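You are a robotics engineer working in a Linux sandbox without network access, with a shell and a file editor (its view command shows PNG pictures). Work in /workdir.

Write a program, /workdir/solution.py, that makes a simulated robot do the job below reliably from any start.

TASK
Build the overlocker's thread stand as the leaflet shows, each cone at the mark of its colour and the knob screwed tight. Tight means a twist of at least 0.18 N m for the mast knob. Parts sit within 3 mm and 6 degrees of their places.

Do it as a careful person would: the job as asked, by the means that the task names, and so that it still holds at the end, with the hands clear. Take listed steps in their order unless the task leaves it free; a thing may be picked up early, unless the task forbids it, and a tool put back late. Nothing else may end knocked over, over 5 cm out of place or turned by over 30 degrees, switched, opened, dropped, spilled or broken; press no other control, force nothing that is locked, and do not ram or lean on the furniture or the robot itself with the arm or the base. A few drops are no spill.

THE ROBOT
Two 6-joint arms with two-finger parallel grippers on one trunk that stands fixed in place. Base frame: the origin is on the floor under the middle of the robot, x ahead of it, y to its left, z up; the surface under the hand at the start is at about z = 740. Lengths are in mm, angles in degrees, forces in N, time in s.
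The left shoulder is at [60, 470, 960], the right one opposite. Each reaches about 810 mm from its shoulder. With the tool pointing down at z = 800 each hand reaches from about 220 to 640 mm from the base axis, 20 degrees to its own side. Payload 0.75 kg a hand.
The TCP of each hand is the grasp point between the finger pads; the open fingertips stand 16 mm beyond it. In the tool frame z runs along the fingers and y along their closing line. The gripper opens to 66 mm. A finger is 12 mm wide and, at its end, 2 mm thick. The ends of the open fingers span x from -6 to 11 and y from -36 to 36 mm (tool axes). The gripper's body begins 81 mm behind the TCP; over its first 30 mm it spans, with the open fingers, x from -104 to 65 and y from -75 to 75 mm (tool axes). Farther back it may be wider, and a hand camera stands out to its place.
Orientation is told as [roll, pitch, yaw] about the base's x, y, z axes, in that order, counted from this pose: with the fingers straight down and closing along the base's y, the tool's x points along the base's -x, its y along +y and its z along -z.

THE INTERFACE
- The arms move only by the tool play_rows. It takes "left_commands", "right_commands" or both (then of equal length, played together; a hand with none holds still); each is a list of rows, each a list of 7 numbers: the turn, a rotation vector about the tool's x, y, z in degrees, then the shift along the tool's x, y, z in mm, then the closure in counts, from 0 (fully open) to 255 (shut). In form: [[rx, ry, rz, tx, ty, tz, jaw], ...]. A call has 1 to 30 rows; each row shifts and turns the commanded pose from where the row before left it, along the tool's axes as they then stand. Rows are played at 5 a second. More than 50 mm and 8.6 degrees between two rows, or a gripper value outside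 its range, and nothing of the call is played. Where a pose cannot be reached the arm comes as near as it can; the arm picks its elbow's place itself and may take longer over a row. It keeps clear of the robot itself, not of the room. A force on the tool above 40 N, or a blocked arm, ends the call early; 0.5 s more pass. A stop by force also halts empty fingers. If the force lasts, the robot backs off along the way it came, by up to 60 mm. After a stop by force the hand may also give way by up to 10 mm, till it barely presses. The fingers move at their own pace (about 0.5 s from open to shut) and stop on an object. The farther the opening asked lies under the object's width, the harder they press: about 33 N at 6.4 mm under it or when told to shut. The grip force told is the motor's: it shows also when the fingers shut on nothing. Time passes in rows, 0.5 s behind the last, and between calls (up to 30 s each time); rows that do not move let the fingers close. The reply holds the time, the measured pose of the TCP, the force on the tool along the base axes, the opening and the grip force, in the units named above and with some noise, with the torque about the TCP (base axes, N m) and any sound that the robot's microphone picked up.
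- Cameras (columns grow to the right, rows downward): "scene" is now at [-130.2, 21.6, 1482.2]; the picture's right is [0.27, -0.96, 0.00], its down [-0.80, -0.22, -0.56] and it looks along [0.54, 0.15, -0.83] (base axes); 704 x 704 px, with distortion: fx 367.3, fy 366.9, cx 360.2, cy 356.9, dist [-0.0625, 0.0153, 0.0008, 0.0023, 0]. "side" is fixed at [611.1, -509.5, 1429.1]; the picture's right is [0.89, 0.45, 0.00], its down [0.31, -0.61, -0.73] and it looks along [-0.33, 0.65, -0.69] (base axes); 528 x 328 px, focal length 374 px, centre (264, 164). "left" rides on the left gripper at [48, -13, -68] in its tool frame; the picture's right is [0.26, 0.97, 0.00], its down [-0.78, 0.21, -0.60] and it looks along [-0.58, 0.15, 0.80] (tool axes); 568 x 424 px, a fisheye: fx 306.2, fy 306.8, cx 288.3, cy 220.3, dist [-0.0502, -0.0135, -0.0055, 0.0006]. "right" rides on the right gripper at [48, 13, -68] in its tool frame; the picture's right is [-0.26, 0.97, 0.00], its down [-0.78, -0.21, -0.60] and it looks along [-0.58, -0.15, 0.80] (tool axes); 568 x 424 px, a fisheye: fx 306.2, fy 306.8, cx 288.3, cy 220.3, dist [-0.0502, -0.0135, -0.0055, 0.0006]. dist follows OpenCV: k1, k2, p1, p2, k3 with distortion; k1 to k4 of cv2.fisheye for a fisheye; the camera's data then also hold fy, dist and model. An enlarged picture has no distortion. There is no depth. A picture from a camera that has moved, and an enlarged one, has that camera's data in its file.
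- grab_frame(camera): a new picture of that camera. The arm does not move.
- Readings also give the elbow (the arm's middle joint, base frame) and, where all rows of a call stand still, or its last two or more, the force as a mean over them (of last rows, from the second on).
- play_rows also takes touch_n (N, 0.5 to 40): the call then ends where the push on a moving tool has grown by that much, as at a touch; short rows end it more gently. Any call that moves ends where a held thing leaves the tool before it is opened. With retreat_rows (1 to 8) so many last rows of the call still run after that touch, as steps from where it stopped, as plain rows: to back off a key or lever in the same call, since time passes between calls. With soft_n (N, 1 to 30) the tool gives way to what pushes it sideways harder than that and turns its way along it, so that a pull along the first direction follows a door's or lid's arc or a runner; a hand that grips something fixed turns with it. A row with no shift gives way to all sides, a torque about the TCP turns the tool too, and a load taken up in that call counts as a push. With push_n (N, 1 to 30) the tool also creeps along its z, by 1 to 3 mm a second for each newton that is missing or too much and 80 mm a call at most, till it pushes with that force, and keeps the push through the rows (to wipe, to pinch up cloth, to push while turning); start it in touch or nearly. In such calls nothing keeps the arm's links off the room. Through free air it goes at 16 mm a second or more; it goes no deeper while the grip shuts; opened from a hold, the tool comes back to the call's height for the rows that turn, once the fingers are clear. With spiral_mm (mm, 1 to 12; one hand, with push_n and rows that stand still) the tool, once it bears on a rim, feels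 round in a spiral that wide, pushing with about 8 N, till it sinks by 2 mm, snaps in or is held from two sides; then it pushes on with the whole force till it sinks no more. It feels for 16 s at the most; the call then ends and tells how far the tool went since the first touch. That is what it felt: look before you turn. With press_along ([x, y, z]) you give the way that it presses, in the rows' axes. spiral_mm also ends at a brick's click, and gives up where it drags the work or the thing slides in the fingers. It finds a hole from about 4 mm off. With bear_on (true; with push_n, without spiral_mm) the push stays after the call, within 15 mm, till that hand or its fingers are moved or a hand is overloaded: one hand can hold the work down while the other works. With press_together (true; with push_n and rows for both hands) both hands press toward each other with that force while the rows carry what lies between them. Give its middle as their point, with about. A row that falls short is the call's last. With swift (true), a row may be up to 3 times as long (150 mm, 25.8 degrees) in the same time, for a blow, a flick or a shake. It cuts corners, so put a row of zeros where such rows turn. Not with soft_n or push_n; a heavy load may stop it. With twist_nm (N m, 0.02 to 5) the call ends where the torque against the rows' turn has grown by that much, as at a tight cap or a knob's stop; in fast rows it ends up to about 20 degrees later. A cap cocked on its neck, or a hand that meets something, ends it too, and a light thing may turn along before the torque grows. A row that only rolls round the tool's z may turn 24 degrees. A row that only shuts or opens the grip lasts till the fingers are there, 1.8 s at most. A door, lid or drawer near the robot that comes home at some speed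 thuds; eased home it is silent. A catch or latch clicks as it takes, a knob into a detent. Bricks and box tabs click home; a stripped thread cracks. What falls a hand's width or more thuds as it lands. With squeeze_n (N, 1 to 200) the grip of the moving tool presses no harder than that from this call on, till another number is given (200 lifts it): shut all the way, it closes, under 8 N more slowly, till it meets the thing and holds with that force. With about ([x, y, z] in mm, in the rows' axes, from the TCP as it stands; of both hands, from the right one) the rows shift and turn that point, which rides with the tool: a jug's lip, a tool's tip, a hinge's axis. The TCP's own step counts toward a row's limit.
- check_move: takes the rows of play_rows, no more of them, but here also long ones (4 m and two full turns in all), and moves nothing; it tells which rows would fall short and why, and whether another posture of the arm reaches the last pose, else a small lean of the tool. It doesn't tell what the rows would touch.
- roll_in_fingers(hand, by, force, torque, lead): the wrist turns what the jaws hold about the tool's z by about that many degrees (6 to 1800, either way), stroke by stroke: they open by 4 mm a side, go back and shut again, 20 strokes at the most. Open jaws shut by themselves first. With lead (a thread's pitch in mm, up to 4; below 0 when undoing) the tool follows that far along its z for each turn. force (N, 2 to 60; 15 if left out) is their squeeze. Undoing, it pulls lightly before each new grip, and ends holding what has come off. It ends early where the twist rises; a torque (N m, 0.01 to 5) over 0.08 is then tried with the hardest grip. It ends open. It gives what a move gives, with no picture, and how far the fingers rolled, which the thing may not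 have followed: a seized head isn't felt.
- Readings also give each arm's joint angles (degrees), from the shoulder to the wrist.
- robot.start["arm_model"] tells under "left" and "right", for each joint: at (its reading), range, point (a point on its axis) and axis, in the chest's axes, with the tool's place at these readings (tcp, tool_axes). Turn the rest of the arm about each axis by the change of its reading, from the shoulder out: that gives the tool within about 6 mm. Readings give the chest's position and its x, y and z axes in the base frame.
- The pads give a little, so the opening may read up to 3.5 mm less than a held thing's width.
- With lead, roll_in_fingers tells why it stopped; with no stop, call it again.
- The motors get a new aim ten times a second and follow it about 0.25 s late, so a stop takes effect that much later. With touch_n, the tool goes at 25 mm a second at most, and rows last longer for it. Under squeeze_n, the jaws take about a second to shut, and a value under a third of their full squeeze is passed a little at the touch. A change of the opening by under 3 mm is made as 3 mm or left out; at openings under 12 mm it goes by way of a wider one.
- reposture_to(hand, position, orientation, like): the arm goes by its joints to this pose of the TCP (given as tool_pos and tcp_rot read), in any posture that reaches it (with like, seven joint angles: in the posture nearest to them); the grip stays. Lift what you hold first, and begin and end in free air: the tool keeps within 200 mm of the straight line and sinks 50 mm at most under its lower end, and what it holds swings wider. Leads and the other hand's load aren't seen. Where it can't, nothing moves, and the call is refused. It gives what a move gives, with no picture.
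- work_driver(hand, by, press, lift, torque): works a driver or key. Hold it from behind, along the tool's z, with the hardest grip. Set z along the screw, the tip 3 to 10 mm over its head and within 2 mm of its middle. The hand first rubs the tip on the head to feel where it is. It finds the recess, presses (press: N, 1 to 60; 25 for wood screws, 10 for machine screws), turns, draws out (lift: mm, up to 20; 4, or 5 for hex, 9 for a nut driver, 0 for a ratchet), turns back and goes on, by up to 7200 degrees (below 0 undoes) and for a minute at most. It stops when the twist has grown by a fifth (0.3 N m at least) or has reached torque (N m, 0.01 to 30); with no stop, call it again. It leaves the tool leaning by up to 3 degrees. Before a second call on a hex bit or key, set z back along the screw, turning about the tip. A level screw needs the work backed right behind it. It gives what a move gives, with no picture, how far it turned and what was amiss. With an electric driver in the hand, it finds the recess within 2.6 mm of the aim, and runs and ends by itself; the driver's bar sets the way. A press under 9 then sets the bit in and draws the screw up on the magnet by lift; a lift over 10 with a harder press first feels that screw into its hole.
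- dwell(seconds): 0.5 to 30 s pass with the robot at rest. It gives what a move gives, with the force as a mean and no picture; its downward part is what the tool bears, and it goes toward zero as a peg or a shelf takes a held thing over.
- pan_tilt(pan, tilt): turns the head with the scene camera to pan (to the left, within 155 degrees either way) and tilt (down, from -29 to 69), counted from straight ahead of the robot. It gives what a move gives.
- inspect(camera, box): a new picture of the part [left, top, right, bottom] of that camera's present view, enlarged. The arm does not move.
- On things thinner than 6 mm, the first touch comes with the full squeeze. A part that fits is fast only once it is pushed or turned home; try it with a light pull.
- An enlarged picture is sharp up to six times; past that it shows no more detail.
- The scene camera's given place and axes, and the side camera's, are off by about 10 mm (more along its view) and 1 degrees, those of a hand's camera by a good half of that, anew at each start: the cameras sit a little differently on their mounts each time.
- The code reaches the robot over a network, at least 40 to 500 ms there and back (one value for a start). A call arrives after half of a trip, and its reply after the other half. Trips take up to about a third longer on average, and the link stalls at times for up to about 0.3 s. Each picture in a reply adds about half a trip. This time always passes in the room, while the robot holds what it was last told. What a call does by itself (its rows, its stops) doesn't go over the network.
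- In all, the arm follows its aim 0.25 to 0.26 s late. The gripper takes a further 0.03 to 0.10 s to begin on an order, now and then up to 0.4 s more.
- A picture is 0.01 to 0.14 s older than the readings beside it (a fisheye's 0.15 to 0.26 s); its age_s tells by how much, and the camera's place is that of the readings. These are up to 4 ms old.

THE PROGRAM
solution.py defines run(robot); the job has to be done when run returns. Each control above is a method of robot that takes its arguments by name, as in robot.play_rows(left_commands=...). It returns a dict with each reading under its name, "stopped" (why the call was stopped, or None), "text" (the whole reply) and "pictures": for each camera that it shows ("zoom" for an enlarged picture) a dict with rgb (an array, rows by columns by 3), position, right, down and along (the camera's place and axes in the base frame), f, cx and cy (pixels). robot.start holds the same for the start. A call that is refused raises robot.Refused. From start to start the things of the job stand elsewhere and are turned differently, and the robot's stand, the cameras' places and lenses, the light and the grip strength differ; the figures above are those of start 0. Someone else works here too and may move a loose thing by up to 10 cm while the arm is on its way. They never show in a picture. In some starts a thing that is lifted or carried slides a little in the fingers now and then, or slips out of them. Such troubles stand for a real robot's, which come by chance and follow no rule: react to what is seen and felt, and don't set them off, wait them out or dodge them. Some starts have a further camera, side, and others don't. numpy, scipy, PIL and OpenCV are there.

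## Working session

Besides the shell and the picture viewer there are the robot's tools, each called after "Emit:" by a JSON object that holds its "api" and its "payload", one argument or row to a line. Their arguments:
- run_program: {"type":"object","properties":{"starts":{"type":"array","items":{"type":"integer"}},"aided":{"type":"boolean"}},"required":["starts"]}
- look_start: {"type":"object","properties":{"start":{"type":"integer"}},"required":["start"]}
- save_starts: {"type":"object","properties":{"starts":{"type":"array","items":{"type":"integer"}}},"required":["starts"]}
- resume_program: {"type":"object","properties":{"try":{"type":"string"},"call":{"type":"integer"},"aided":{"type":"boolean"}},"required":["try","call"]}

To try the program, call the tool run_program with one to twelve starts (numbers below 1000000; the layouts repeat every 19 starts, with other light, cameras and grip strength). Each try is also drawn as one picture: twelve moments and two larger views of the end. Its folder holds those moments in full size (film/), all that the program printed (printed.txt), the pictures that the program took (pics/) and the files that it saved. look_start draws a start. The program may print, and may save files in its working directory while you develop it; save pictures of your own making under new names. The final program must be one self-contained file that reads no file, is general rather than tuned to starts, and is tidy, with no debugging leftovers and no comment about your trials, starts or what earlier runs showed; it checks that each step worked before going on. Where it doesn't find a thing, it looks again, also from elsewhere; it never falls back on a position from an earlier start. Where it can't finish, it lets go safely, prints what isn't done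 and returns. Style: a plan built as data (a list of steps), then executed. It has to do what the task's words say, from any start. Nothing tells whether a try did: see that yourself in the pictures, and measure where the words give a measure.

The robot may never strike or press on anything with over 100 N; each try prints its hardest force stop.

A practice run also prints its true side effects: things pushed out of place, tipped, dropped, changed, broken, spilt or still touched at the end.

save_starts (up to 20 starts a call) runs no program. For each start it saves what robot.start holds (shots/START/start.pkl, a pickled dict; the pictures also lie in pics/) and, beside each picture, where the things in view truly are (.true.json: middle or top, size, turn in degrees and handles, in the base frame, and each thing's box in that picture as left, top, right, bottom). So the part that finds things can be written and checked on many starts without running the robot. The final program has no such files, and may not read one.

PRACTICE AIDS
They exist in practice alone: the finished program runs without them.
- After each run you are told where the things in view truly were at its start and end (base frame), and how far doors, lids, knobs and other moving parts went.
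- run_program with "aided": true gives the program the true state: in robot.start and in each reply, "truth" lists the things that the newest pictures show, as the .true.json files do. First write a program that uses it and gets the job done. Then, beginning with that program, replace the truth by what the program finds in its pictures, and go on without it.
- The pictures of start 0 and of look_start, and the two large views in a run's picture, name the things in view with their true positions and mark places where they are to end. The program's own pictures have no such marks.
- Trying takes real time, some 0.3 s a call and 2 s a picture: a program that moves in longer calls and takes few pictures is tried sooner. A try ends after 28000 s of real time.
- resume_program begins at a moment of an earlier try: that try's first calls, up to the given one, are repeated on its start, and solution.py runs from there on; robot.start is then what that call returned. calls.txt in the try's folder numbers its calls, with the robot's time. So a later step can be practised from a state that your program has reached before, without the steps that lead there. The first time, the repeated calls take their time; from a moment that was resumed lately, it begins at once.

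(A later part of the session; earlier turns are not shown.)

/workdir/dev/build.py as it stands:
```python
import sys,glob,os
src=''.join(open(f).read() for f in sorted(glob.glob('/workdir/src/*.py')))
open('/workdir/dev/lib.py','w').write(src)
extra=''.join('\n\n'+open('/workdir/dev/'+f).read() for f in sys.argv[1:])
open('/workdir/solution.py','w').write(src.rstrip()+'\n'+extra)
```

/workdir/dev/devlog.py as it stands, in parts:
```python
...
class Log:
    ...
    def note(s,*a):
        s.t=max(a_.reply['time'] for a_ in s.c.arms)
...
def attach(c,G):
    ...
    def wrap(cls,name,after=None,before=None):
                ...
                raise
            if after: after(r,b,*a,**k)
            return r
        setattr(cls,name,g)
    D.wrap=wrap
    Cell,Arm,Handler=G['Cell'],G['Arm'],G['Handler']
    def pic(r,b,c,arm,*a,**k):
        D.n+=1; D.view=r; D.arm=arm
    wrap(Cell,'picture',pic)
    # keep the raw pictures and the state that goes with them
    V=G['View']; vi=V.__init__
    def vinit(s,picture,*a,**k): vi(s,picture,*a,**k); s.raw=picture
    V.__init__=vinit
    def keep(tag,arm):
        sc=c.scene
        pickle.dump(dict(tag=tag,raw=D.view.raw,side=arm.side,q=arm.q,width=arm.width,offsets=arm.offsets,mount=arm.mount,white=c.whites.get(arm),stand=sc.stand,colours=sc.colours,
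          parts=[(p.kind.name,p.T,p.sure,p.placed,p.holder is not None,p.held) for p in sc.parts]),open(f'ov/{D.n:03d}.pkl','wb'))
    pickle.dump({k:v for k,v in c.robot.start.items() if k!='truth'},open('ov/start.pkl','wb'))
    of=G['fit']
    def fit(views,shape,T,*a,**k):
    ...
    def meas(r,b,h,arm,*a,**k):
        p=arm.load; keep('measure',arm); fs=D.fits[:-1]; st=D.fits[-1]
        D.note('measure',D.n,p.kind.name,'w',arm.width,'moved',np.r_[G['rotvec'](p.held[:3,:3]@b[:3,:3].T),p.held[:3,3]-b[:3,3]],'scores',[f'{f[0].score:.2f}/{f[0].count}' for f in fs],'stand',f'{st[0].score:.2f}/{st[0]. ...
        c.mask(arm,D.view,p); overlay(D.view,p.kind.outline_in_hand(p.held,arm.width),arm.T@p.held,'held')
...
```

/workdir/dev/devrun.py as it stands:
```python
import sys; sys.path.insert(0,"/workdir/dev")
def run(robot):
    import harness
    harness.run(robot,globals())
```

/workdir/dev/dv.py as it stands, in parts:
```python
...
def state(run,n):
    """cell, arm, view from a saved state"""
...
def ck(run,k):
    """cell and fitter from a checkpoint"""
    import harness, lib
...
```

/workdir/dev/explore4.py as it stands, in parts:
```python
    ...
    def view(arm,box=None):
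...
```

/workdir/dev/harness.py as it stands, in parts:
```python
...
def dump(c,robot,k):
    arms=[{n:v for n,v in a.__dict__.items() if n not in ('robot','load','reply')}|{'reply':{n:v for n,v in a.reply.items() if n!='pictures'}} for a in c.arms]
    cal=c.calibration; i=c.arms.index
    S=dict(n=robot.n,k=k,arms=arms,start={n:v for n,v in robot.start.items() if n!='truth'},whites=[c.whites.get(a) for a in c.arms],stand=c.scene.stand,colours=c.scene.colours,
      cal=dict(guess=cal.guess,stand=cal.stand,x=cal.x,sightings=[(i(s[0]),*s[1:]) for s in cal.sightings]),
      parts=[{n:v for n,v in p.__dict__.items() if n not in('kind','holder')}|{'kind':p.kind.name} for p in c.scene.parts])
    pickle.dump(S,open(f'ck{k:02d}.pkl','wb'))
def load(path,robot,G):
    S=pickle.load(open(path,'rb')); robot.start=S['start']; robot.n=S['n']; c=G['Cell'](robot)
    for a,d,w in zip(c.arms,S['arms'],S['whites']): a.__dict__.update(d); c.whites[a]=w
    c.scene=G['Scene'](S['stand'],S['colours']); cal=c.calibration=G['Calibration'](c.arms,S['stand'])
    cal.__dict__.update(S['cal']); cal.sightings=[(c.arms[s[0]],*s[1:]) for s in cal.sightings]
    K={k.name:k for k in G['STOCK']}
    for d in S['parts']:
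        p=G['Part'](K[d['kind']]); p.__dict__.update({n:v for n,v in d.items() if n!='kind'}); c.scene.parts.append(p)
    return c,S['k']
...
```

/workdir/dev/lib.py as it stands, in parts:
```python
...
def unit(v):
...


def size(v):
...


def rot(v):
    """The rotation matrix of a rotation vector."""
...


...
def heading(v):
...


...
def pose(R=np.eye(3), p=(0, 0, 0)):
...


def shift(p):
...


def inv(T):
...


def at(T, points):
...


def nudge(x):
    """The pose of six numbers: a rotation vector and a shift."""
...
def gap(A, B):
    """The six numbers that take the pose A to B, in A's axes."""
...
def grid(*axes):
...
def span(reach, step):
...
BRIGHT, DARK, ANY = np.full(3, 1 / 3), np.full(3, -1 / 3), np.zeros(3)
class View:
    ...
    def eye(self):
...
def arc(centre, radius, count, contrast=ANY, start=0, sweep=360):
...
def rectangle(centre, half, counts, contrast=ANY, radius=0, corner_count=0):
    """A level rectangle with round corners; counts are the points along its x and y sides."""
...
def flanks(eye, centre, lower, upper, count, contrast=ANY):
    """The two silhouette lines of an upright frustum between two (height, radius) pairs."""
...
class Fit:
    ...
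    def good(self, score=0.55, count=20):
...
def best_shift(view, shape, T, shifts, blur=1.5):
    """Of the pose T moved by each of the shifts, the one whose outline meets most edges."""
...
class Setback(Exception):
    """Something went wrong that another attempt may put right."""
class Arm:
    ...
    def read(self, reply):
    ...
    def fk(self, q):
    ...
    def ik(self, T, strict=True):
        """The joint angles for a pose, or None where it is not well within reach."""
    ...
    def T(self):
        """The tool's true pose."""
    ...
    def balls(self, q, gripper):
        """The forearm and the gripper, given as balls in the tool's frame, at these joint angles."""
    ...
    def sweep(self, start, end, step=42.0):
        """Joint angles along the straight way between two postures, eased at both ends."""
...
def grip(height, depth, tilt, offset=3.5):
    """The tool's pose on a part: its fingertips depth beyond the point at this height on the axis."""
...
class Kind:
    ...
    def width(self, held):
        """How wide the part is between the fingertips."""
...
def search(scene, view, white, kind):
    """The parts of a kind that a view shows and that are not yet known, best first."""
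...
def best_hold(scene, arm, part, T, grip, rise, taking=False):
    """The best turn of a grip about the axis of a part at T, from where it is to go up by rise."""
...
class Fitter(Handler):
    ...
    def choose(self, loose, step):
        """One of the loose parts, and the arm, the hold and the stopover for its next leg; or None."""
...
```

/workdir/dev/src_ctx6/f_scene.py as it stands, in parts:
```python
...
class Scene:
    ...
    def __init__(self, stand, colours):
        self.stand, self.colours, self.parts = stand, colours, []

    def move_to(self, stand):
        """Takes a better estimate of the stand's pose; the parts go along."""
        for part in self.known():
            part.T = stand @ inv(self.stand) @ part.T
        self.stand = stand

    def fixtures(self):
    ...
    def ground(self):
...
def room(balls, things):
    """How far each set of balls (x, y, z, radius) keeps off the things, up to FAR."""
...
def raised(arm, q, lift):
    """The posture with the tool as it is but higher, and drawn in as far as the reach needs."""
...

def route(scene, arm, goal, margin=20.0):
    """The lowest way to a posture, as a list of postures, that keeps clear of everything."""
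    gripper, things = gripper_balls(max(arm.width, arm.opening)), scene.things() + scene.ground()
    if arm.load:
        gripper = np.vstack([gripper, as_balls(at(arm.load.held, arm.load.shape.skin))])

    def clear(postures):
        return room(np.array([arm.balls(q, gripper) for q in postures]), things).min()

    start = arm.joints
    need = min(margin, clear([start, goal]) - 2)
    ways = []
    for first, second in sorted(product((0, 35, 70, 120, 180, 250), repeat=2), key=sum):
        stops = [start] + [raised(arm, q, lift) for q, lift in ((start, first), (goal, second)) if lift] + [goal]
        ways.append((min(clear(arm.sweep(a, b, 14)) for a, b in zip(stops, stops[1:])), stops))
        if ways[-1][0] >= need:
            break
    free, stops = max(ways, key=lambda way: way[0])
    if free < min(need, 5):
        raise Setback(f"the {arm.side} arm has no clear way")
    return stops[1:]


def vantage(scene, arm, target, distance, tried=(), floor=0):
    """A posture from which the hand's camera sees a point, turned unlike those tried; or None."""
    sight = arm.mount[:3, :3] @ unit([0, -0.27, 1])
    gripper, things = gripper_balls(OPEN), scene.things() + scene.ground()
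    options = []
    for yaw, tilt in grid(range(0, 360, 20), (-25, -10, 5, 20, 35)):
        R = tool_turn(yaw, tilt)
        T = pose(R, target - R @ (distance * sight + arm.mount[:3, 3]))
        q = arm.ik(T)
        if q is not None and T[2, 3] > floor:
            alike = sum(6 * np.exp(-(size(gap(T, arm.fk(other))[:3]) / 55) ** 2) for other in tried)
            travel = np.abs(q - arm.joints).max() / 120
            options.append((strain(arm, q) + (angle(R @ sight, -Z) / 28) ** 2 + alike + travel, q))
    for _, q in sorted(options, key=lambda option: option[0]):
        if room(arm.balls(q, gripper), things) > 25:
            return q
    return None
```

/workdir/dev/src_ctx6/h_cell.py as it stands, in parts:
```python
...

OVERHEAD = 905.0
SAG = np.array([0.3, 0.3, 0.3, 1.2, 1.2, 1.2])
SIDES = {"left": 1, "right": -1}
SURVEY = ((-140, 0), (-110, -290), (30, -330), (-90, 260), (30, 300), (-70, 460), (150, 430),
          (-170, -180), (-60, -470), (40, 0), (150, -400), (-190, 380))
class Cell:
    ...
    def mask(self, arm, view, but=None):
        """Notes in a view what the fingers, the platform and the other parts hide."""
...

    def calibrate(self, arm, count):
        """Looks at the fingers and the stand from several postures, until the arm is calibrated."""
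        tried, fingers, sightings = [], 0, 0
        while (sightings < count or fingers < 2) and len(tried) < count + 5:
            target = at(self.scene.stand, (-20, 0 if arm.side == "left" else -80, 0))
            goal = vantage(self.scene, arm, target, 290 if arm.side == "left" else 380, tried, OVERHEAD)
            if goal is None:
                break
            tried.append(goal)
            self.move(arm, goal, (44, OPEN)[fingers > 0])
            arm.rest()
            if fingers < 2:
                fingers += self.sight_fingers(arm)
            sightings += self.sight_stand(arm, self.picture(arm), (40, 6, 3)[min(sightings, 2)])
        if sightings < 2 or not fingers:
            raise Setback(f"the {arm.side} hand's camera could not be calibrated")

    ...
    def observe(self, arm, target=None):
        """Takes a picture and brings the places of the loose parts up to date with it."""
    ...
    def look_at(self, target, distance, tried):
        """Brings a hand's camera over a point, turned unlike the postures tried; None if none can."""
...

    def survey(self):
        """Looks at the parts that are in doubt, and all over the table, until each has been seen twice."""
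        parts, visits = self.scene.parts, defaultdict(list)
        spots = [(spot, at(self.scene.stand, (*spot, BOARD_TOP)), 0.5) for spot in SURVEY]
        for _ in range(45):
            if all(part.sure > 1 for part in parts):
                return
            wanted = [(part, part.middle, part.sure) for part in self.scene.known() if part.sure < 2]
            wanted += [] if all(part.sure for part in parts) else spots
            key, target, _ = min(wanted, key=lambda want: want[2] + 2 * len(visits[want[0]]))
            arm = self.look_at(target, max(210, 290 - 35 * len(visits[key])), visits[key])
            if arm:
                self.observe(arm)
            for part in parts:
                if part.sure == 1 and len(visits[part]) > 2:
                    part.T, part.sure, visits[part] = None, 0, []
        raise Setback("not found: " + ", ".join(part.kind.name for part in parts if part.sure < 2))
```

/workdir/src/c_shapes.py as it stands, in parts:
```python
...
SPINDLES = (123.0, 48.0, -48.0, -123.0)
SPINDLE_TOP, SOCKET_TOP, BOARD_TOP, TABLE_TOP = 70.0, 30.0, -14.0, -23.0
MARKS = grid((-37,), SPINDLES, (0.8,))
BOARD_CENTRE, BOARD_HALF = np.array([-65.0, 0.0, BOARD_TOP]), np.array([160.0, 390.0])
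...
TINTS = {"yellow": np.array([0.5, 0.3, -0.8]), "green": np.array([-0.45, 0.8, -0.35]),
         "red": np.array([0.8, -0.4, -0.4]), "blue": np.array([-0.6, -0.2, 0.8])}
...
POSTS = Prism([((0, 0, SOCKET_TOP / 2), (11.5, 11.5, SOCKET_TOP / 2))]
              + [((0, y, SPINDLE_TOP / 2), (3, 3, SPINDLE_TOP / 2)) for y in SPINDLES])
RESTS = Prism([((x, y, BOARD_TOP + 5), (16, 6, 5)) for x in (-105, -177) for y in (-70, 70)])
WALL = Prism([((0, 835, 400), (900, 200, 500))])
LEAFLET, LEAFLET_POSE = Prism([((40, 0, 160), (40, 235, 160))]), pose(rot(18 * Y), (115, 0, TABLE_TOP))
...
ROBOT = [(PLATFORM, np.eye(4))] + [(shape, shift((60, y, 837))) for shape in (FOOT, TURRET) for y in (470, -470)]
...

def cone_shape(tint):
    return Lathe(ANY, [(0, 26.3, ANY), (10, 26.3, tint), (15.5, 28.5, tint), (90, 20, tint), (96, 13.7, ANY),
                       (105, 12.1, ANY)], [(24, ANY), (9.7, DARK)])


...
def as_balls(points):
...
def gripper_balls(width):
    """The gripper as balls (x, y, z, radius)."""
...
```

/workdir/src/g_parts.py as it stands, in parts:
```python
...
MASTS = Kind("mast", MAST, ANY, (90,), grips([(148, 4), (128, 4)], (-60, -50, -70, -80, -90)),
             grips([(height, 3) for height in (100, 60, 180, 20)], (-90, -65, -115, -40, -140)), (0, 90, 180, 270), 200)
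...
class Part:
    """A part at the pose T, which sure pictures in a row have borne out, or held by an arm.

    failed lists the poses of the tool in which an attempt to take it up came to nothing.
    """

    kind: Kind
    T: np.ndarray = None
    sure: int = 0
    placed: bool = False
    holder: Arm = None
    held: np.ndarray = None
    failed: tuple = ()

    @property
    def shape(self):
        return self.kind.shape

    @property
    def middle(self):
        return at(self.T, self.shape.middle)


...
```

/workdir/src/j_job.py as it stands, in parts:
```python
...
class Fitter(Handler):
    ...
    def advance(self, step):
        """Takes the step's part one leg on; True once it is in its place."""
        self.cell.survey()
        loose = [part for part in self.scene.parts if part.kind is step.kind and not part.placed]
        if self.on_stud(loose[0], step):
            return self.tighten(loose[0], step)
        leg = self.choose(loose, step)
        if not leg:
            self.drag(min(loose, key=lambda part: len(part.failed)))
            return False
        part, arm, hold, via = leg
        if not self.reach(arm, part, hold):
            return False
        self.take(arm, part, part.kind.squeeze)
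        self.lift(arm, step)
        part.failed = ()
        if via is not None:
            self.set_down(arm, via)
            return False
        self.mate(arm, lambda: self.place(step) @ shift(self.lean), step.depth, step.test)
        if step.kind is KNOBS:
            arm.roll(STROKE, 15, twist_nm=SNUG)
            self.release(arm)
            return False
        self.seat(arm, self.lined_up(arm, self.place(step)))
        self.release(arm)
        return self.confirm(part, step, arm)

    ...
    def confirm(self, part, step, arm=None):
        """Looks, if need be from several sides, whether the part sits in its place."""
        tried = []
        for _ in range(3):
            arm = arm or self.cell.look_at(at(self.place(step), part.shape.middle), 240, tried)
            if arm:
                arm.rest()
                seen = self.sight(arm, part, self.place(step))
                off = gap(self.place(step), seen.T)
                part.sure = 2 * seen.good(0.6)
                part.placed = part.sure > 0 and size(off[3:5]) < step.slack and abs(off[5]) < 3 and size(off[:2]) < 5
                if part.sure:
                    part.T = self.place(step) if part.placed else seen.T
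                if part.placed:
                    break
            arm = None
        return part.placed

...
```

View /workdir/pics/a.png

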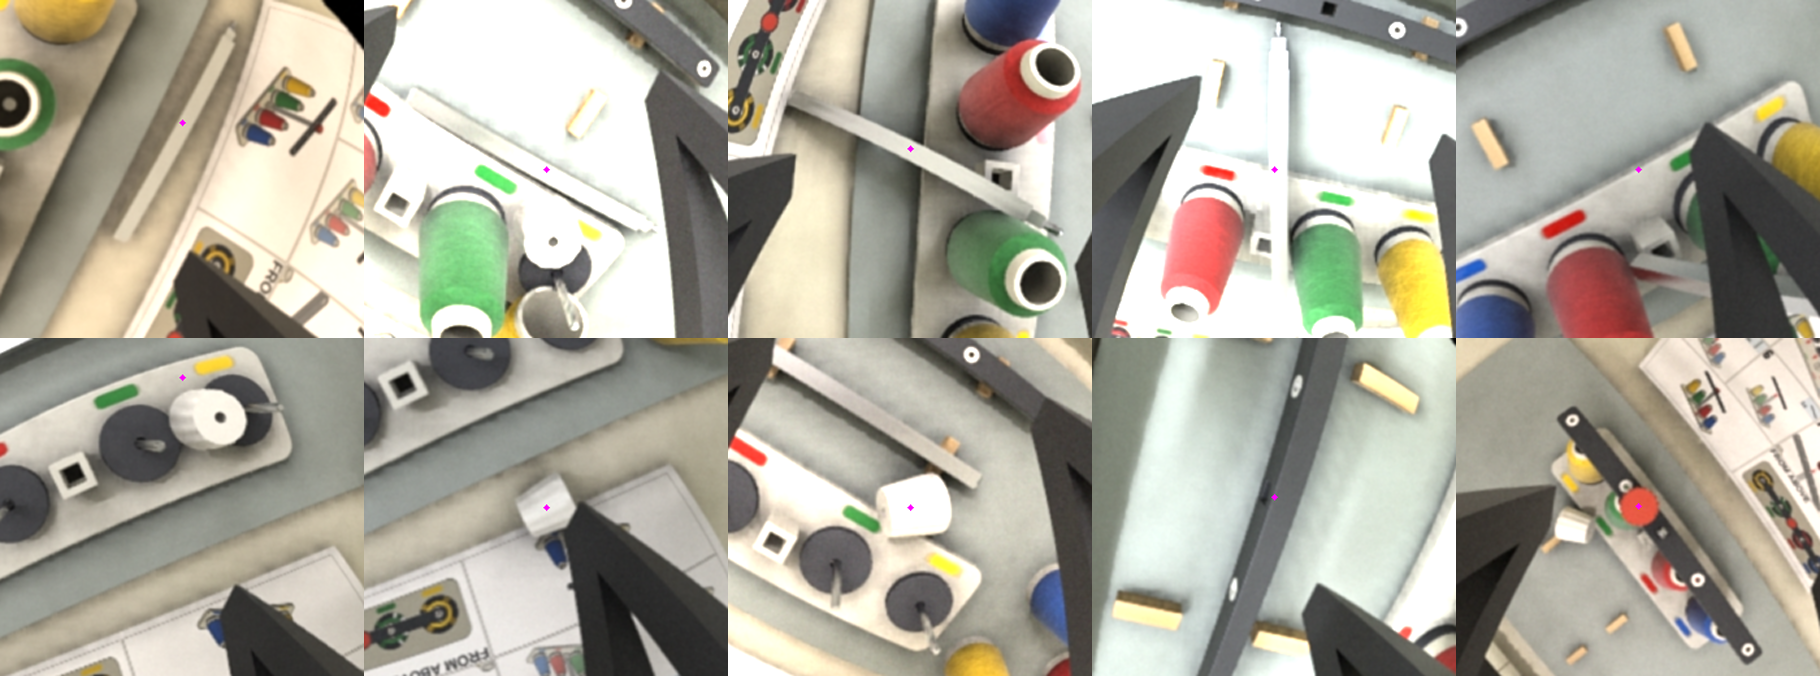

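```bash
cd /workdir/dev; cat ../src/e_calib.py | sed -n 1,96p; grep -n "stand_outline\|stand_shape\|POSTS\|\.ground()\|scene.stand @\|self.scene.stand" ../src/*.py | cut -c1-170
```

```text
# ---------------------------------------------------------------- calibration

def top_view(view, z, corner, shape, step, image=None):
    """The picture as it lies on the level z, and the places of its cells."""
    cells = np.moveaxis(np.mgrid[:shape[0], :shape[1]], 0, -1) * step + corner
    places = np.concatenate([cells, np.full(cells.shape[:2] + (1,), z)], -1)
    return view.sample(view.project(places), image), places


def hue_and_chroma(rgb):
    hsv = cv2.cvtColor(np.asarray(rgb, np.float32).reshape(1, -1, 3), cv2.COLOR_RGB2HSV)[0]
    return hsv[:, 0].reshape(rgb.shape[:-1]), hsv[:, 1].reshape(rgb.shape[:-1])


def white_of(view, stand):
    """The colour that the stand's white base has in this picture."""
    points = at(stand, grid((-20, 35), span(140, 10), (0,)))
    points = points[view.shows(points)]
    return np.percentile(view.sample(view.project(points)), 65, axis=0) if len(points) > 8 else None


def find_stand(view):
    """The stand's pose and the colours of its marks, from its row of four marks; or None."""
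    picture, places = top_view(view, STAND_HEIGHT, np.array([150, -500]), (300, 600), 2.0)
    chroma = hue_and_chroma(picture / np.median(picture, axis=(0, 1)))[1] * view.shows(places)
    marked = cv2.GaussianBlur(cv2.morphologyEx(chroma, cv2.MORPH_TOPHAT, np.ones((11, 11))), (0, 0), 2)
    marked *= cv2.GaussianBlur(picture.mean(2), (0, 0), 7)
    gaps = np.convolve(SPINDLES, [0.5, 0.5], "valid")
    options = []
    for yaw in range(-90, 90, 2):
        moved = [cv2.warpAffine(marked, np.c_[np.eye(2), -y / 2 * level(yaw + 90)[1::-1]], marked.shape[::-1])
                 for y in (*SPINDLES, *gaps)]
        merit = np.min(moved[:4], axis=0) - np.max(moved[4:], axis=0)
        options.append((merit.max(), yaw, places.reshape(-1, 3)[merit.argmax()]))
    _, yaw, middle = max(options, key=lambda option: option[0])
    found = []
    for turn in (yaw, yaw + 180):
        T = pose(rot(turn * Z), middle - MARKS[0, 0] * level(turn))
        white = white_of(view, T)
        if white is None:
            continue
        hues = hue_and_chroma(view.sample(view.project(at(T, MARKS))) / white)[0]
        colours = [min(HUES, key=lambda name: abs(wrap(hue - HUES[name]))) for hue in hues]
        result = fit([view], lambda eye: stand_outline(eye, colours), T, (1.5, 1.5, 3, 8, 8, 15), 6)
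        if result.good(0.45) and len(set(colours)) == 4:
            found.append((result.score, result.T, colours))
    return max(found, key=lambda option: option[0])[1:] if found else None


class Calibration:
    """Finds the stand's pose, the arms' joint offsets and the hand cameras' mounts together."""

    SPREAD = np.r_[2, 15, 15, 4, np.tile([0.7, 0.7, 1, 2, 2, 4, 0.6, 0.6, 0.6, 6, 6, 6], 2)]
    WOBBLE = np.diag(np.square([0.08, 0.08, 0.08, 0.25, 0.25, 0.25]))

    def __init__(self, arms, seen):
        self.arms = arms
        self.guess = pose(rot(heading(seen[:, 0]) * Z), [*seen[:2, 3], STAND_HEIGHT])
        self.stand = self.guess
        self.x = np.zeros(len(self.SPREAD))
        self.sightings = []

    def unpack(self, x):
        return self.guess @ nudge(np.r_[0, 0, x[:4]]), x[4:10], x[10:]

    def columns(self, arm):
        first = 4 + 12 * self.arms.index(arm)
        return np.r_[:4, first:first + 12]

    def add(self, arm, q, camera, information):
        """Takes in a camera pose measured against the stand, or against the fingers if q is None."""
        weight = np.linalg.solve(np.eye(6) + information @ self.WOBBLE, information)
        self.sightings.append((arm, q, camera, weight))
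        del self.sightings[24:-16]
        for _ in range(4):
            normal, slope = np.diag(1 / self.SPREAD ** 2), self.x / self.SPREAD ** 2
            for sighting in self.sightings:
                columns = self.columns(sighting[0])
                miss, J = jacobian(lambda x: self.miss(x, *sighting[:3]), self.x[columns])
                weight = sighting[3] / (1 + miss @ sighting[3] @ miss / 40)
                normal[np.ix_(columns, columns)] += J.T @ weight @ J
                slope[columns] += J.T @ weight @ miss
            step = np.linalg.solve(normal, slope)
            self.x = self.x - step
            if np.abs(step).max() < 0.1:
                break
        for each in self.arms:
            self.stand, each.offsets, mount = self.unpack(self.x[self.columns(each)])
            each.mount = each.told_mount @ nudge(mount)

    def miss(self, x, arm, q, camera):
        stand, offsets, mount = self.unpack(x)
        mount = arm.told_mount @ nudge(mount)
        return gap(camera, mount if q is None else inv(stand) @ arm.fk(q + offsets) @ mount)


../src/c_shapes.py:100:POSTS = Prism([((0, 0, SOCKET_TOP / 2), (11.5, 11.5, SOCKET_TOP / 2))]
../src/c_shapes.py:112:def stand_outline(eye, colours, bare=SPINDLES):
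../src/e_calib.py:44:        result = fit([view], lambda eye: stand_outline(eye, colours), T, (1.5, 1.5, 3, 8, 8, 15), 6)
../src/f_scene.py:19:        return [(shape, self.stand) for shape in (POSTS, RESTS, WALL)] + [(LEAFLET, self.stand @ LEAFLET_POSE), *ROBOT]
../src/f_scene.py:66:    gripper, things = gripper_balls(max(arm.width, arm.opening)), scene.things() + scene.ground()
../src/f_scene.py:90:    gripper, things = gripper_balls(OPEN), scene.things() + scene.ground()
../src/g_parts.py:187:    return [scene.stand @ pose(R, (x, 0, RESTS.height + 6) - R @ kind.shape.middle)
../src/h_cell.py:65:    def stand_shape(self, eye):
../src/h_cell.py:66:        return stand_outline(eye, self.scene.colours)
../src/h_cell.py:101:        T = self.scene.stand
../src/h_cell.py:104:            T = found[0] if found else best_shift(view, self.stand_shape, T, grid(*[span(40, 2)] * 2, (0,)), 3).T
../src/h_cell.py:106:        seen = fit([view], self.stand_shape, T, 3 * spread, 3 + 1.4 * min(doubt, 8), view.T)
../src/h_cell.py:116:            self.whites[arm] = white_of(view, self.scene.stand)
../src/h_cell.py:123:            target = at(self.scene.stand, (-20, 0 if arm.side == "left" else -80, 0))
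../src/h_cell.py:201:        spots = [(spot, at(self.scene.stand, (*spot, BOARD_TOP)), 0.5) for spot in SURVEY]
../src/i_handling.py:34:    floor = -10 if part.holder else min(0, room(as_balls(at(T, part.shape.hull)), scene.ground())) + 0.2
../src/i_handling.py:43:            if free > 2 and cost + risk + 14 / free < best.cost and room(balls[0], scene.ground()) > floor:
../src/i_handling.py:65:    least = min(0, room(skin, things + scene.ground())) - 1
../src/i_handling.py:71:        passable = room(moved, things + scene.ground()).min() > least and on_table(scene, part.middle + way)
../src/i_handling.py:81:    gripper, things = gripper_balls(0), scene.things(part) + scene.ground()
../src/i_handling.py:275:        local = inv(self.scene.stand) @ T
../src/i_handling.py:276:        self.hover(arm, lambda: self.scene.stand @ local, 35)
../src/i_handling.py:277:        self.seat(arm, self.lined_up(arm, self.scene.stand @ local))
../src/i_handling.py:297:        free = room(arm.balls(arm.ik(tool, strict=False), gripper_balls(arm.width)), self.scene.ground())
../src/i_handling.py:310:        path = arm.straight(shift((self.scene.stand[2, 3] + TABLE_TOP - arm.T[2, 3]) * Z) @ arm.T, 4)
../src/i_handling.py:317:        if room(balls, self.scene.things() + self.scene.ground()) < 20:
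../src/j_job.py:44:        return self.scene.stand @ shift((0, step.y, step.z))
```

```bash
cd /workdir; cat runs/022_*/notes.txt runs/024_*/notes.txt | grep " sight " | python3 -c "
import sys,collections,numpy as np,re
R=collections.defaultdict(list)
for l in sys.stdin:
    m=re.search(r'(\w+) (\d\.\d\d)/(\d+)',l); R[m[1]].append(float(m[2]))
for k,v in R.items(): print(k,len(v),np.sort(v)[:16],np.median(v))"; cat dev/rep.py >/dev/null; cat src/a_geom.py | sed -n 1,30p
```

```text
pad 83 [0.   0.   0.   0.76 0.78 0.78 0.79 0.79 0.79 0.79 0.8  0.81 0.81 0.81
 0.82 0.82] 0.85
insert 93 [0. 0. 0. 0. 0. 0. 0. 0. 0. 0. 0. 0. 0. 0. 0. 0.] 0.85
cone 112 [0.   0.   0.   0.   0.   0.   0.   0.   0.   0.   0.   0.   0.28 0.29
 0.29 0.31] 0.805
mast 20 [0.   0.   0.24 0.32 0.35 0.58 0.64 0.78 0.78 0.78 0.8  0.8  0.85 0.85
 0.89 0.9 ] 0.79
bar 51 [0.   0.   0.89 0.91 0.92 0.92 0.92 0.93 0.94 0.94 0.94 0.95 0.95 0.95
 0.95 0.96] 0.97
knob 99 [0.76 0.77 0.77 0.78 0.79 0.79 0.79 0.79 0.81 0.82 0.82 0.82 0.82 0.82
 0.82 0.83] 0.9
"""Builds the overlocker's thread stand: pads, inserts, cones, mast, guide bar, knob.

Lengths are in mm, angles in degrees, poses are 4 x 4 matrices. The arms and cameras are
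first calibrated on the stand itself; every part is then measured by fitting its outline
to the edges in the pictures, on the table, in the hand and in its place.
"""
from collections import defaultdict
from contextlib import suppress
from dataclasses import dataclass
from functools import cached_property
from itertools import product

import cv2
import numpy as np

X, Y, Z = np.eye(3)


# ---------------------------------------------------------------- geometry

def unit(v):
    v = np.asarray(v, float)
    return v / np.maximum(np.linalg.norm(v, axis=-1, keepdims=True), 1e-12)


def size(v):
    return float(np.linalg.norm(v))


def rot(v):
```

```bash
cd /workdir/dev; cat > sub.py <<'E'
def sub(p,a,b):
    p='/workdir/src/'+p; s=open(p).read(); assert s.count(a)==1,(p,s.count(a),a); open(p,'w').write(s.replace(a,b))
def between(p,a,z,b):
    """replaces from a up to (not including) z"""
    p='/workdir/src/'+p; s=open(p).read(); i=s.index(a); j=s.index(z,i) if z else len(s); open(p,'w').write(s[:i]+b+s[j:])
E
python3 - <<'E'
from sub import *
between('f_scene.py','def route(','def vantage','''def route(scene, arm, goal, margin=30.0):
    """The lowest way to a posture, as a list of postures, that keeps well clear of everything between its ends."""
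    gripper, things = gripper_balls(max(arm.width, arm.opening)), scene.things() + scene.ground()
    if arm.load:
        gripper = np.vstack([gripper, as_balls(at(arm.load.held, arm.load.shape.skin))])

    def clear(postures):
        return room(np.array([arm.balls(q, gripper) for q in postures]), things)

    def places(postures):
        return np.array([arm.fk(q)[:3, 3] for q in postures])

    ends = [arm.joints, goal]
    tight, ways = clear(ends) - 2, []
    for lifts in sorted(product((0, 35, 70, 120, 180, 250), repeat=2), key=sum):
        stops = [ends[0], *[raised(arm, q, lift) for q, lift in zip(ends, lifts) if lift], goal]
        postures = [q for a, b in zip(stops, stops[1:]) for q in arm.sweep(a, b, 14)]
        away, free = np.linalg.norm(places(postures)[:, None] - places(ends), axis=-1), clear(postures)
        lack = np.maximum(np.minimum((tight + 0.3 * away).min(1), margin) - free, 0)
        if free.min() >= min(*tight, 5):
            ways.append((lack @ lack + sum(lifts) / 3, stops[1:]))
        if ways and min(cost for cost, _ in ways) <= sum(lifts) / 3:
            break
    if not ways:
        raise Setback(f"the {arm.side} arm has no clear way")
    return min(ways, key=lambda way: way[0])[1]


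''')
sub('f_scene.py','''        self.stand, self.colours, self.parts = stand, colours, []
''','''        self.stand, self.colours, self.parts = stand, colours, []
        self.slid = np.eye(4)

    @property
    def base(self):
        """The pose of the stand's base, which may have slid on the board."""
        return self.stand @ self.slid
''')
sub('f_scene.py','''        return [(shape, self.stand) for shape in (POSTS, RESTS, WALL)] + [(LEAFLET, self.stand @ LEAFLET_POSE), *ROBOT]''',
'''        return [(POSTS, self.base), (RESTS, self.stand), (WALL, self.stand), (LEAFLET, self.stand @ LEAFLET_POSE), *ROBOT]''')
between('c_shapes.py','def stand_outline','def cone_shape','''def far_edges(eye, rim):
    """Those points of a level rim that are seen across the face within."""
    return rim[(unit(eye - rim[:, :3]) * np.cross(Z, rim[:, 3:6])).sum(1) > -0.03]


def base_outline(eye, colours):
    """The marks, the socket, the spindles and the far edges of the base."""
    pieces = [rectangle(SOCKET_TOP * Z, (6.4, 6.4), (5, 5), DARK),
              rectangle(SOCKET_TOP * Z, (11.35, 11.35), (4, 4), BRIGHT),
              far_edges(eye, rectangle(-0.6 * Z, (46.8, 161.7), (8, 30), BRIGHT, 14.2, 3))]
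    for y, mark, colour in zip(SPINDLES, MARKS, colours):
        pieces += [rectangle(mark, (4.85, 16), (0, 6), TINTS[colour] + DARK, 4.85, 3),
                   flanks(eye, y * Y, (15, 2.95), (SPINDLE_TOP - 3, 2.95), 5),
                   arc(y * Y + (SPINDLE_TOP - 1) * Z, 2.7, 3, ANY, heading(eye - y * Y) + 120, 120)]
    return np.vstack(pieces)


def stand_outline(eye, colours, slid=np.eye(4)):
    """The base, which may have slid from its first place, and the far edges of the board."""
    base = base_outline(at(inv(slid), eye), colours)
    board = far_edges(eye, rectangle(BOARD_CENTRE, BOARD_HALF, (12, 24), np.array([-0.7, -0.3, 0])))
    return np.vstack([np.c_[at(slid, base[:, :3]), base[:, 3:6] @ slid[:3, :3].T, base[:, 6:]], board])


''')
sub('h_cell.py','return stand_outline(eye, self.scene.colours)','return stand_outline(eye, self.scene.colours, self.scene.slid)')
sub('j_job.py','return self.scene.stand @ shift((0, step.y, step.z))','return self.scene.base @ shift((0, step.y, step.z))')
sub('j_job.py','part.sure = 2 * seen.good(0.6)','part.sure = 2 * seen.good(0.7 if part.kind is MASTS else 0.6)')
sub('j_job.py','''        self.cell.survey()
        loose = [part for part in self.scene.parts if part.kind is step.kind and not part.placed]
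''','''        loose = self.cell.survey(step.kind)
''')
between('h_cell.py','    def survey(self):',None,'''    def survey(self, kind):
        """The loose parts of a kind, after looking at and for all parts until each has been seen twice."""
        loose, visits = [part for part in self.scene.parts if not part.placed], defaultdict(list)
        while True:
            ready = [part for part in loose if part.kind is kind and part.sure > 1]
            doubtful = [part for part in loose if part.sure < 2
                        and part.sought < PATIENCE * (2 if part.kind is kind and not ready else 1)]
            if ready and not doubtful:
                return ready
            if not doubtful:
                raise Setback("it is not to be found")
            key, target = self.next_look(doubtful, visits)
            arm = self.look_at(target, max(210, 290 - 35 * len(visits[key])), visits[key])
            if arm:
                self.observe(arm)
            for part in doubtful:
                part.sought = 0 if part.sure > 1 else part.sought + 1
                if part.sure == 1 and len(visits[part]) > 2:
                    part.T, part.sure, visits[part] = None, 0, []

    def next_look(self, doubtful, visits):
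        """The part or the spot on the table that is most worth a look, and its place."""
        known = [part for part in doubtful if part.T is not None]
        wanted = [(part.sure, part, part.middle) for part in known]
        if not all(part.sure for part in doubtful):
            for spot in SURVEY:
                place = at(self.scene.stand, (*spot, BOARD_TOP))
                way = min((size(place - part.middle) for part in known if not part.sure), default=0)
                wanted.append((0.3 + way / 1500, spot, place))
        return min(wanted, key=lambda want: want[0] + 2 * len(visits[want[1]]))[1:]


''')
sub('h_cell.py','OVERHEAD = 905.0\n','OVERHEAD = 905.0\nPATIENCE = 36\n')
sub('g_parts.py','''    failed lists the poses of the tool in which an attempt to take it up came to nothing.
''','''    sought counts the looks since it was last sure, and failed lists the poses of the tool
    in which an attempt to take it up came to nothing.
''')
sub('g_parts.py','''    sure: int = 0
''','''    sure: int = 0
    sought: int = 0
''')
sub('h_cell.py','''        seen = fit([view], self.stand_shape, T, 3 * spread, 3 + 1.4 * min(doubt, 8), view.T)
''','''        seen = fit([view], self.stand_shape, T, 3 * spread, 3 + 1.4 * min(doubt, 8), view.T)
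        if doubt <= 1 and seen.score < 0.75 and self.base_has_slid(view, seen.score):
            seen = fit([view], self.stand_shape, T, 3 * spread, 4.4, view.T)
''')
sub('h_cell.py','''    def calibrate(self, arm, count):''','''    def base_has_slid(self, view, score):
        """Notes the base's new place if it fits a view far better there than the stand did, with this score."""
        def shape(eye):
            return base_outline(eye, self.scene.colours)

        scene, shifts = self.scene, grid(span(12, 1.5), span(12, 1.5), (0,))
        rough = max((best_shift(view, shape, scene.base @ pose(rot(turn * Z)), shifts) for turn in span(6, 1.5)), key=merit)
        seen = fit([view], shape, rough.T, (0.3, 0.3, 2, 3, 3, 1.5), 5)
        way = gap(scene.base, seen.T) * (0, 0, 1, 1, 1, 0)
        slid = seen.good(max(0.75, score + 0.15), 60) and size(way * (0, 0, 2.5, 1, 1, 0)) > 3.5
        if slid:
            scene.slid = scene.slid @ nudge(way)
            for part in scene.parts:
                if part.placed:
                    part.T = scene.base @ inv(scene.base @ nudge(-way)) @ part.T
        return slid

    def calibrate(self, arm, count):''')
s=open('harness.py').read()
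s=s.replace("stand=c.scene.stand,","stand=c.scene.stand,slid=c.scene.slid,").replace("; cal=c.calibration=","; c.scene.slid=S.get('slid',np.eye(4)); cal=c.calibration=")
open('harness.py','w').write(s)
s=open('devlog.py').read()
s=s.replace("    wrap(Cell,'picture',pic)\n","    wrap(Cell,'picture',pic)\n    wrap(Cell,'base_has_slid',lambda r,b,c,*a:r and D.note('PRINT SLID',gap(np.eye(4),c.scene.slid)))\n").replace("fs=D.fits[:-1]; st=D.fits[-1]","fs=D.fits[:3]; st=D.fits[-1]")
open('devlog.py','w').write(s)
E
python3 build.py devrun.py
cat > t37.py <<'E'
from t15 import *
import os,sys,time
# does the base get followed where it slid, and is it left alone elsewhere?
par=int(sys.argv[1])
for run in (['024_start163']+[os.path.basename(r) for r in sorted(glob.glob('/workdir/runs/022_*'))])[par::2]:
    out=[]; low=0; N=0
    for f in sorted(glob.glob(f'/workdir/runs/{run}/ov/[0-9]*.pkl'))[:110]:
        n=int(os.path.basename(f)[:3]); c,a,v=state(run,n); c.mask(a,v); N+=1
        s=fit([v],c.stand_shape,c.scene.stand,3*np.array([.25,.25,.35,1,1,1]),4.4,v.T)
        if s.score<.75:
            low+=1
            if c.base_has_slid(v,s.score):
                s2=fit([v],c.stand_shape,c.scene.stand,3*np.array([.25,.25,.35,1,1,1]),4.4,v.T)
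                out.append(f'{n}:{s.score:.2f}>{s2.score:.2f}{gap(np.eye(4),c.scene.slid)[2:5].round(1)}')
    print(run,N,low,len(out),*out[:5])
E
time (python3 t37.py 0 & python3 t37.py 1; wait)
```

```text
Traceback (most recent call last):
  File "/workdir/dev/t37.py", line 8, in <module>
    n=int(os.path.basename(f)[:3]); c,a,v=state(run,n); c.mask(a,v); N+=1
                                                        ~~~~~~^^^^^
  File "/workdir/dev/lib.py", line 1269, in mask
    view.cover(at(arm.T @ arm.load.held, arm.load.shape.hull), 0, 8)
                  ~~~~~~^~~~~~~~~~~~~~~
ValueError: matmul: Input operand 1 does not have enough dimensions (has 0, gufunc core with signature (n?,k),(k,m?)->(n?,m?) requires 1)
Traceback (most recent call last):
  File "/workdir/dev/t37.py", line 8, in <module>
    n=int(os.path.basename(f)[:3]); c,a,v=state(run,n); c.mask(a,v); N+=1
                                                        ~~~~~~^^^^^
  File "/workdir/dev/lib.py", line 1273, in mask
    for part in self.scene.known(but):
                ~~~~~~~~~~~~~~~~^^^^^
  File "/workdir/dev/lib.py", line 869, in known
    return [part for part in self.parts if part.T is not None and not part.holder and part is not but]
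                                                                      ^^^^^^^^^^^
ValueError: The truth value of an array with more than one element is ambiguous. Use a.any() or a.all()

real	0m1.626s
user	0m2.960s
sys	0m0.114s
```

```bash
cd /workdir/dev; python3 - <<'E'
from sub import *
sub('g_parts.py','''    sought: int = 0
''','')
sub('g_parts.py','''    failed: tuple = ()
''','''    sought: int = 0
    failed: tuple = ()
''')
E
python3 build.py devrun.py; time (python3 t37.py 0 & python3 t37.py 1; wait)
```

```text
022_start115 106 14 0
022_start124 110 14 0
022_start126 110 47 0
022_start130 88 16 0
022_start132 82 14 0
022_start139 103 20 0
024_start163 110 55 40 78:0.55>0.86[1.8 4.3 3.5] 79:0.53>0.88[1.7 3.8 2.4] 84:0.41>0.92[2.  4.1 2.9] 85:0.40>0.93[1.9 4.3 3.3] 86:0.47>0.91[1.9 4.3 2.9]
022_start116 110 17 0
022_start125 84 5 0
022_start129 93 16 0
022_start131 84 8 0
022_start136 105 16 0
022_start147 92 14 0
real	0m52.985s
user	1m37.500s
sys	0m1.574s
```

```bash
cd /workdir/dev; python3 - <<'E'
from sub import *
sub('h_cell.py','(0, 0, 2.5, 1, 1, 0)) > 3.5','(0, 0, 2.5, 1, 1, 0)) > 2.5')
E
python3 build.py devrun.py; (python3 t37.py 0 & python3 t37.py 1; wait) | cut -c1-200
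cat > t38.py <<'E'
from t15 import *
import time,lib6
for run in ('022_start116','022_start132'):
  for k in (0,3,5,7,9,11,12,13,14):
    c,h,plan=ck(run,k); step=plan[k]
    if any(p.T is None for p in c.scene.parts): continue
    part,arm,hold,via=h.choose([p for p in c.scene.parts if p.kind is step.kind and not p.placed],step)
    def go(goal):
        t=time.time(); r=route(c.scene,arm,goal); t=time.time()-t; r6=lib6.route(c.scene,arm,goal)
        z=lambda r:[round(arm.fk(q)[2,3]-763) for q in [arm.joints]+r]
        arm.q=goal-arm.offsets; return f'{z(r6)}->{z(r)} {t:.1f}s'
    a=go(arm.ik(part.T@hold.grip@shift(-70*Z),False))
    arm.q=arm.ik(shift(35*Z)@part.T@hold.grip,False)-arm.offsets; arm.load=part; part.holder=arm; part.held=inv(hold.grip); arm.width=arm.opening=part.kind.width(part.held)
    goal=h.place(step) if via is None else via; rise=step.depth+14 if via is None else 35
    g=best_hold(c.scene,arm,part,goal,hold.grip,rise).grip
    print(run,k,a,'|',go(arm.ik(shift(rise*Z)@goal@g)))
E
python3 t38.py
```

```text
022_start115 106 14 0
022_start124 110 14 0
022_start126 110 47 0
022_start130 88 16 0
022_start132 82 14 0
022_start139 103 20 0
024_start163 110 55 40 78:0.55>0.86[1.8 4.3 3.5] 79:0.53>0.88[1.7 3.8 2.4] 84:0.41>0.92[2.  4.1 2.9] 85:0.40>0.93[1.9 4.3 3.3] 86:0.47>0.91[1.9 4.3 2.9]
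022_start116 110 17 0
022_start125 84 5 0
022_start129 93 16 0
022_start131 84 8 0
022_start136 105 16 0
022_start147 92 14 0
022_start116 3 [67, 67]->[67, 67] 0.0s | [102, 137, 102]->[102, 172, 102] 0.1s
022_start116 5 [71, 138, 71]->[71, 138, 106, 71] 0.1s | [110, 180, 110]->[110, 180, 110] 0.1s
022_start116 7 [78, 78]->[78, 78] 0.0s | [113, 148, 113]->[113, 148, 113] 0.1s
022_start116 9 [75, 110, 75]->[75, 273, 75] 0.3s | [71, 141, 71]->[71, 141, 71] 0.1s
022_start116 11 [130, 130]->[130, 186, 130] 0.1s | [159, 165, 229, 159]->[159, 165, 229, 159] 0.6s
022_start116 12 [74, 144, 74]->[74, 190, 144, 74] 0.1s | [196, 168, 316, 196]->[196, 168, 316, 196] 2.1s
022_start116 13 [85, 85]->[85, 85] 0.0s | [247, 317, 247]->[247, 85, 317, 247] 0.3s
022_start116 14 [77, 147, 77]->[77, 314, 147, 77] 0.2s | [250, 162, 250]->[250, 162, 285, 250] 0.4s
022_start132 3 [56, 56]->[56, 56] 0.0s | [100, 135, 100]->[100, 170, 100] 0.1s
022_start132 5 [83, 118, 83]->[83, 141, 118, 83] 0.1s | [113, 83, 148, 113]->[113, 83, 183, 113] 0.2s
022_start132 7 [83, 118, 83]->[83, 144, 83] 0.1s | [113, 148, 113]->[113, 148, 113] 0.0s
022_start132 9 [132, 132]->[132, 191, 132] 0.1s | [161, 167, 231, 161]->[161, 167, 281, 161] 0.8s
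022_start132 11 [133, 168, 133]->[133, 190, 168, 133] 0.1s | [160, 168, 280, 160]->[160, 218, 230, 160] 0.9s
022_start132 12 [76, 146, 76]->[76, 188, 111, 76] 0.2s | [197, 170, 317, 197]->[197, 170, 317, 197] 2.2s
022_start132 13 [83, 83]->[83, 83] 0.0s | [245, 315, 245]->[245, 119, 280, 245] 0.3s
022_start132 14 [77, 147, 77]->[77, 313, 147, 77] 0.2s | [249, 162, 249]->[249, 162, 284, 249] 0.4s
```

```bash
cd /workdir/dev; python3 build.py; tail -22 ../solution.py; wc -l ../solution.py; cp ../solution.py sol_v1.py
```

```text
                    self.release(arm)
            with suppress(Setback):
                self.back_off(arm)
                self.cell.park(arm)


def run(robot):
    cell = Cell(robot)
    try:
        cell.prepare(STOCK)
    except Setback as setback:
        print(f"Nothing is built: {setback}.")
        return
    fitter, plan = Fitter(cell), plan_for(cell.scene.colours)
    try:
        while plan:
            fitter.perform(plan[0])
            plan.pop(0)
        print("The thread stand is built and its knob is tight.")
    except Setback as setback:
        print(f"Stopped: {setback}. Not fitted: {', '.join(step.kind.name for step in plan)}.")
    fitter.clear_hands()
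2058 ../solution.py
```

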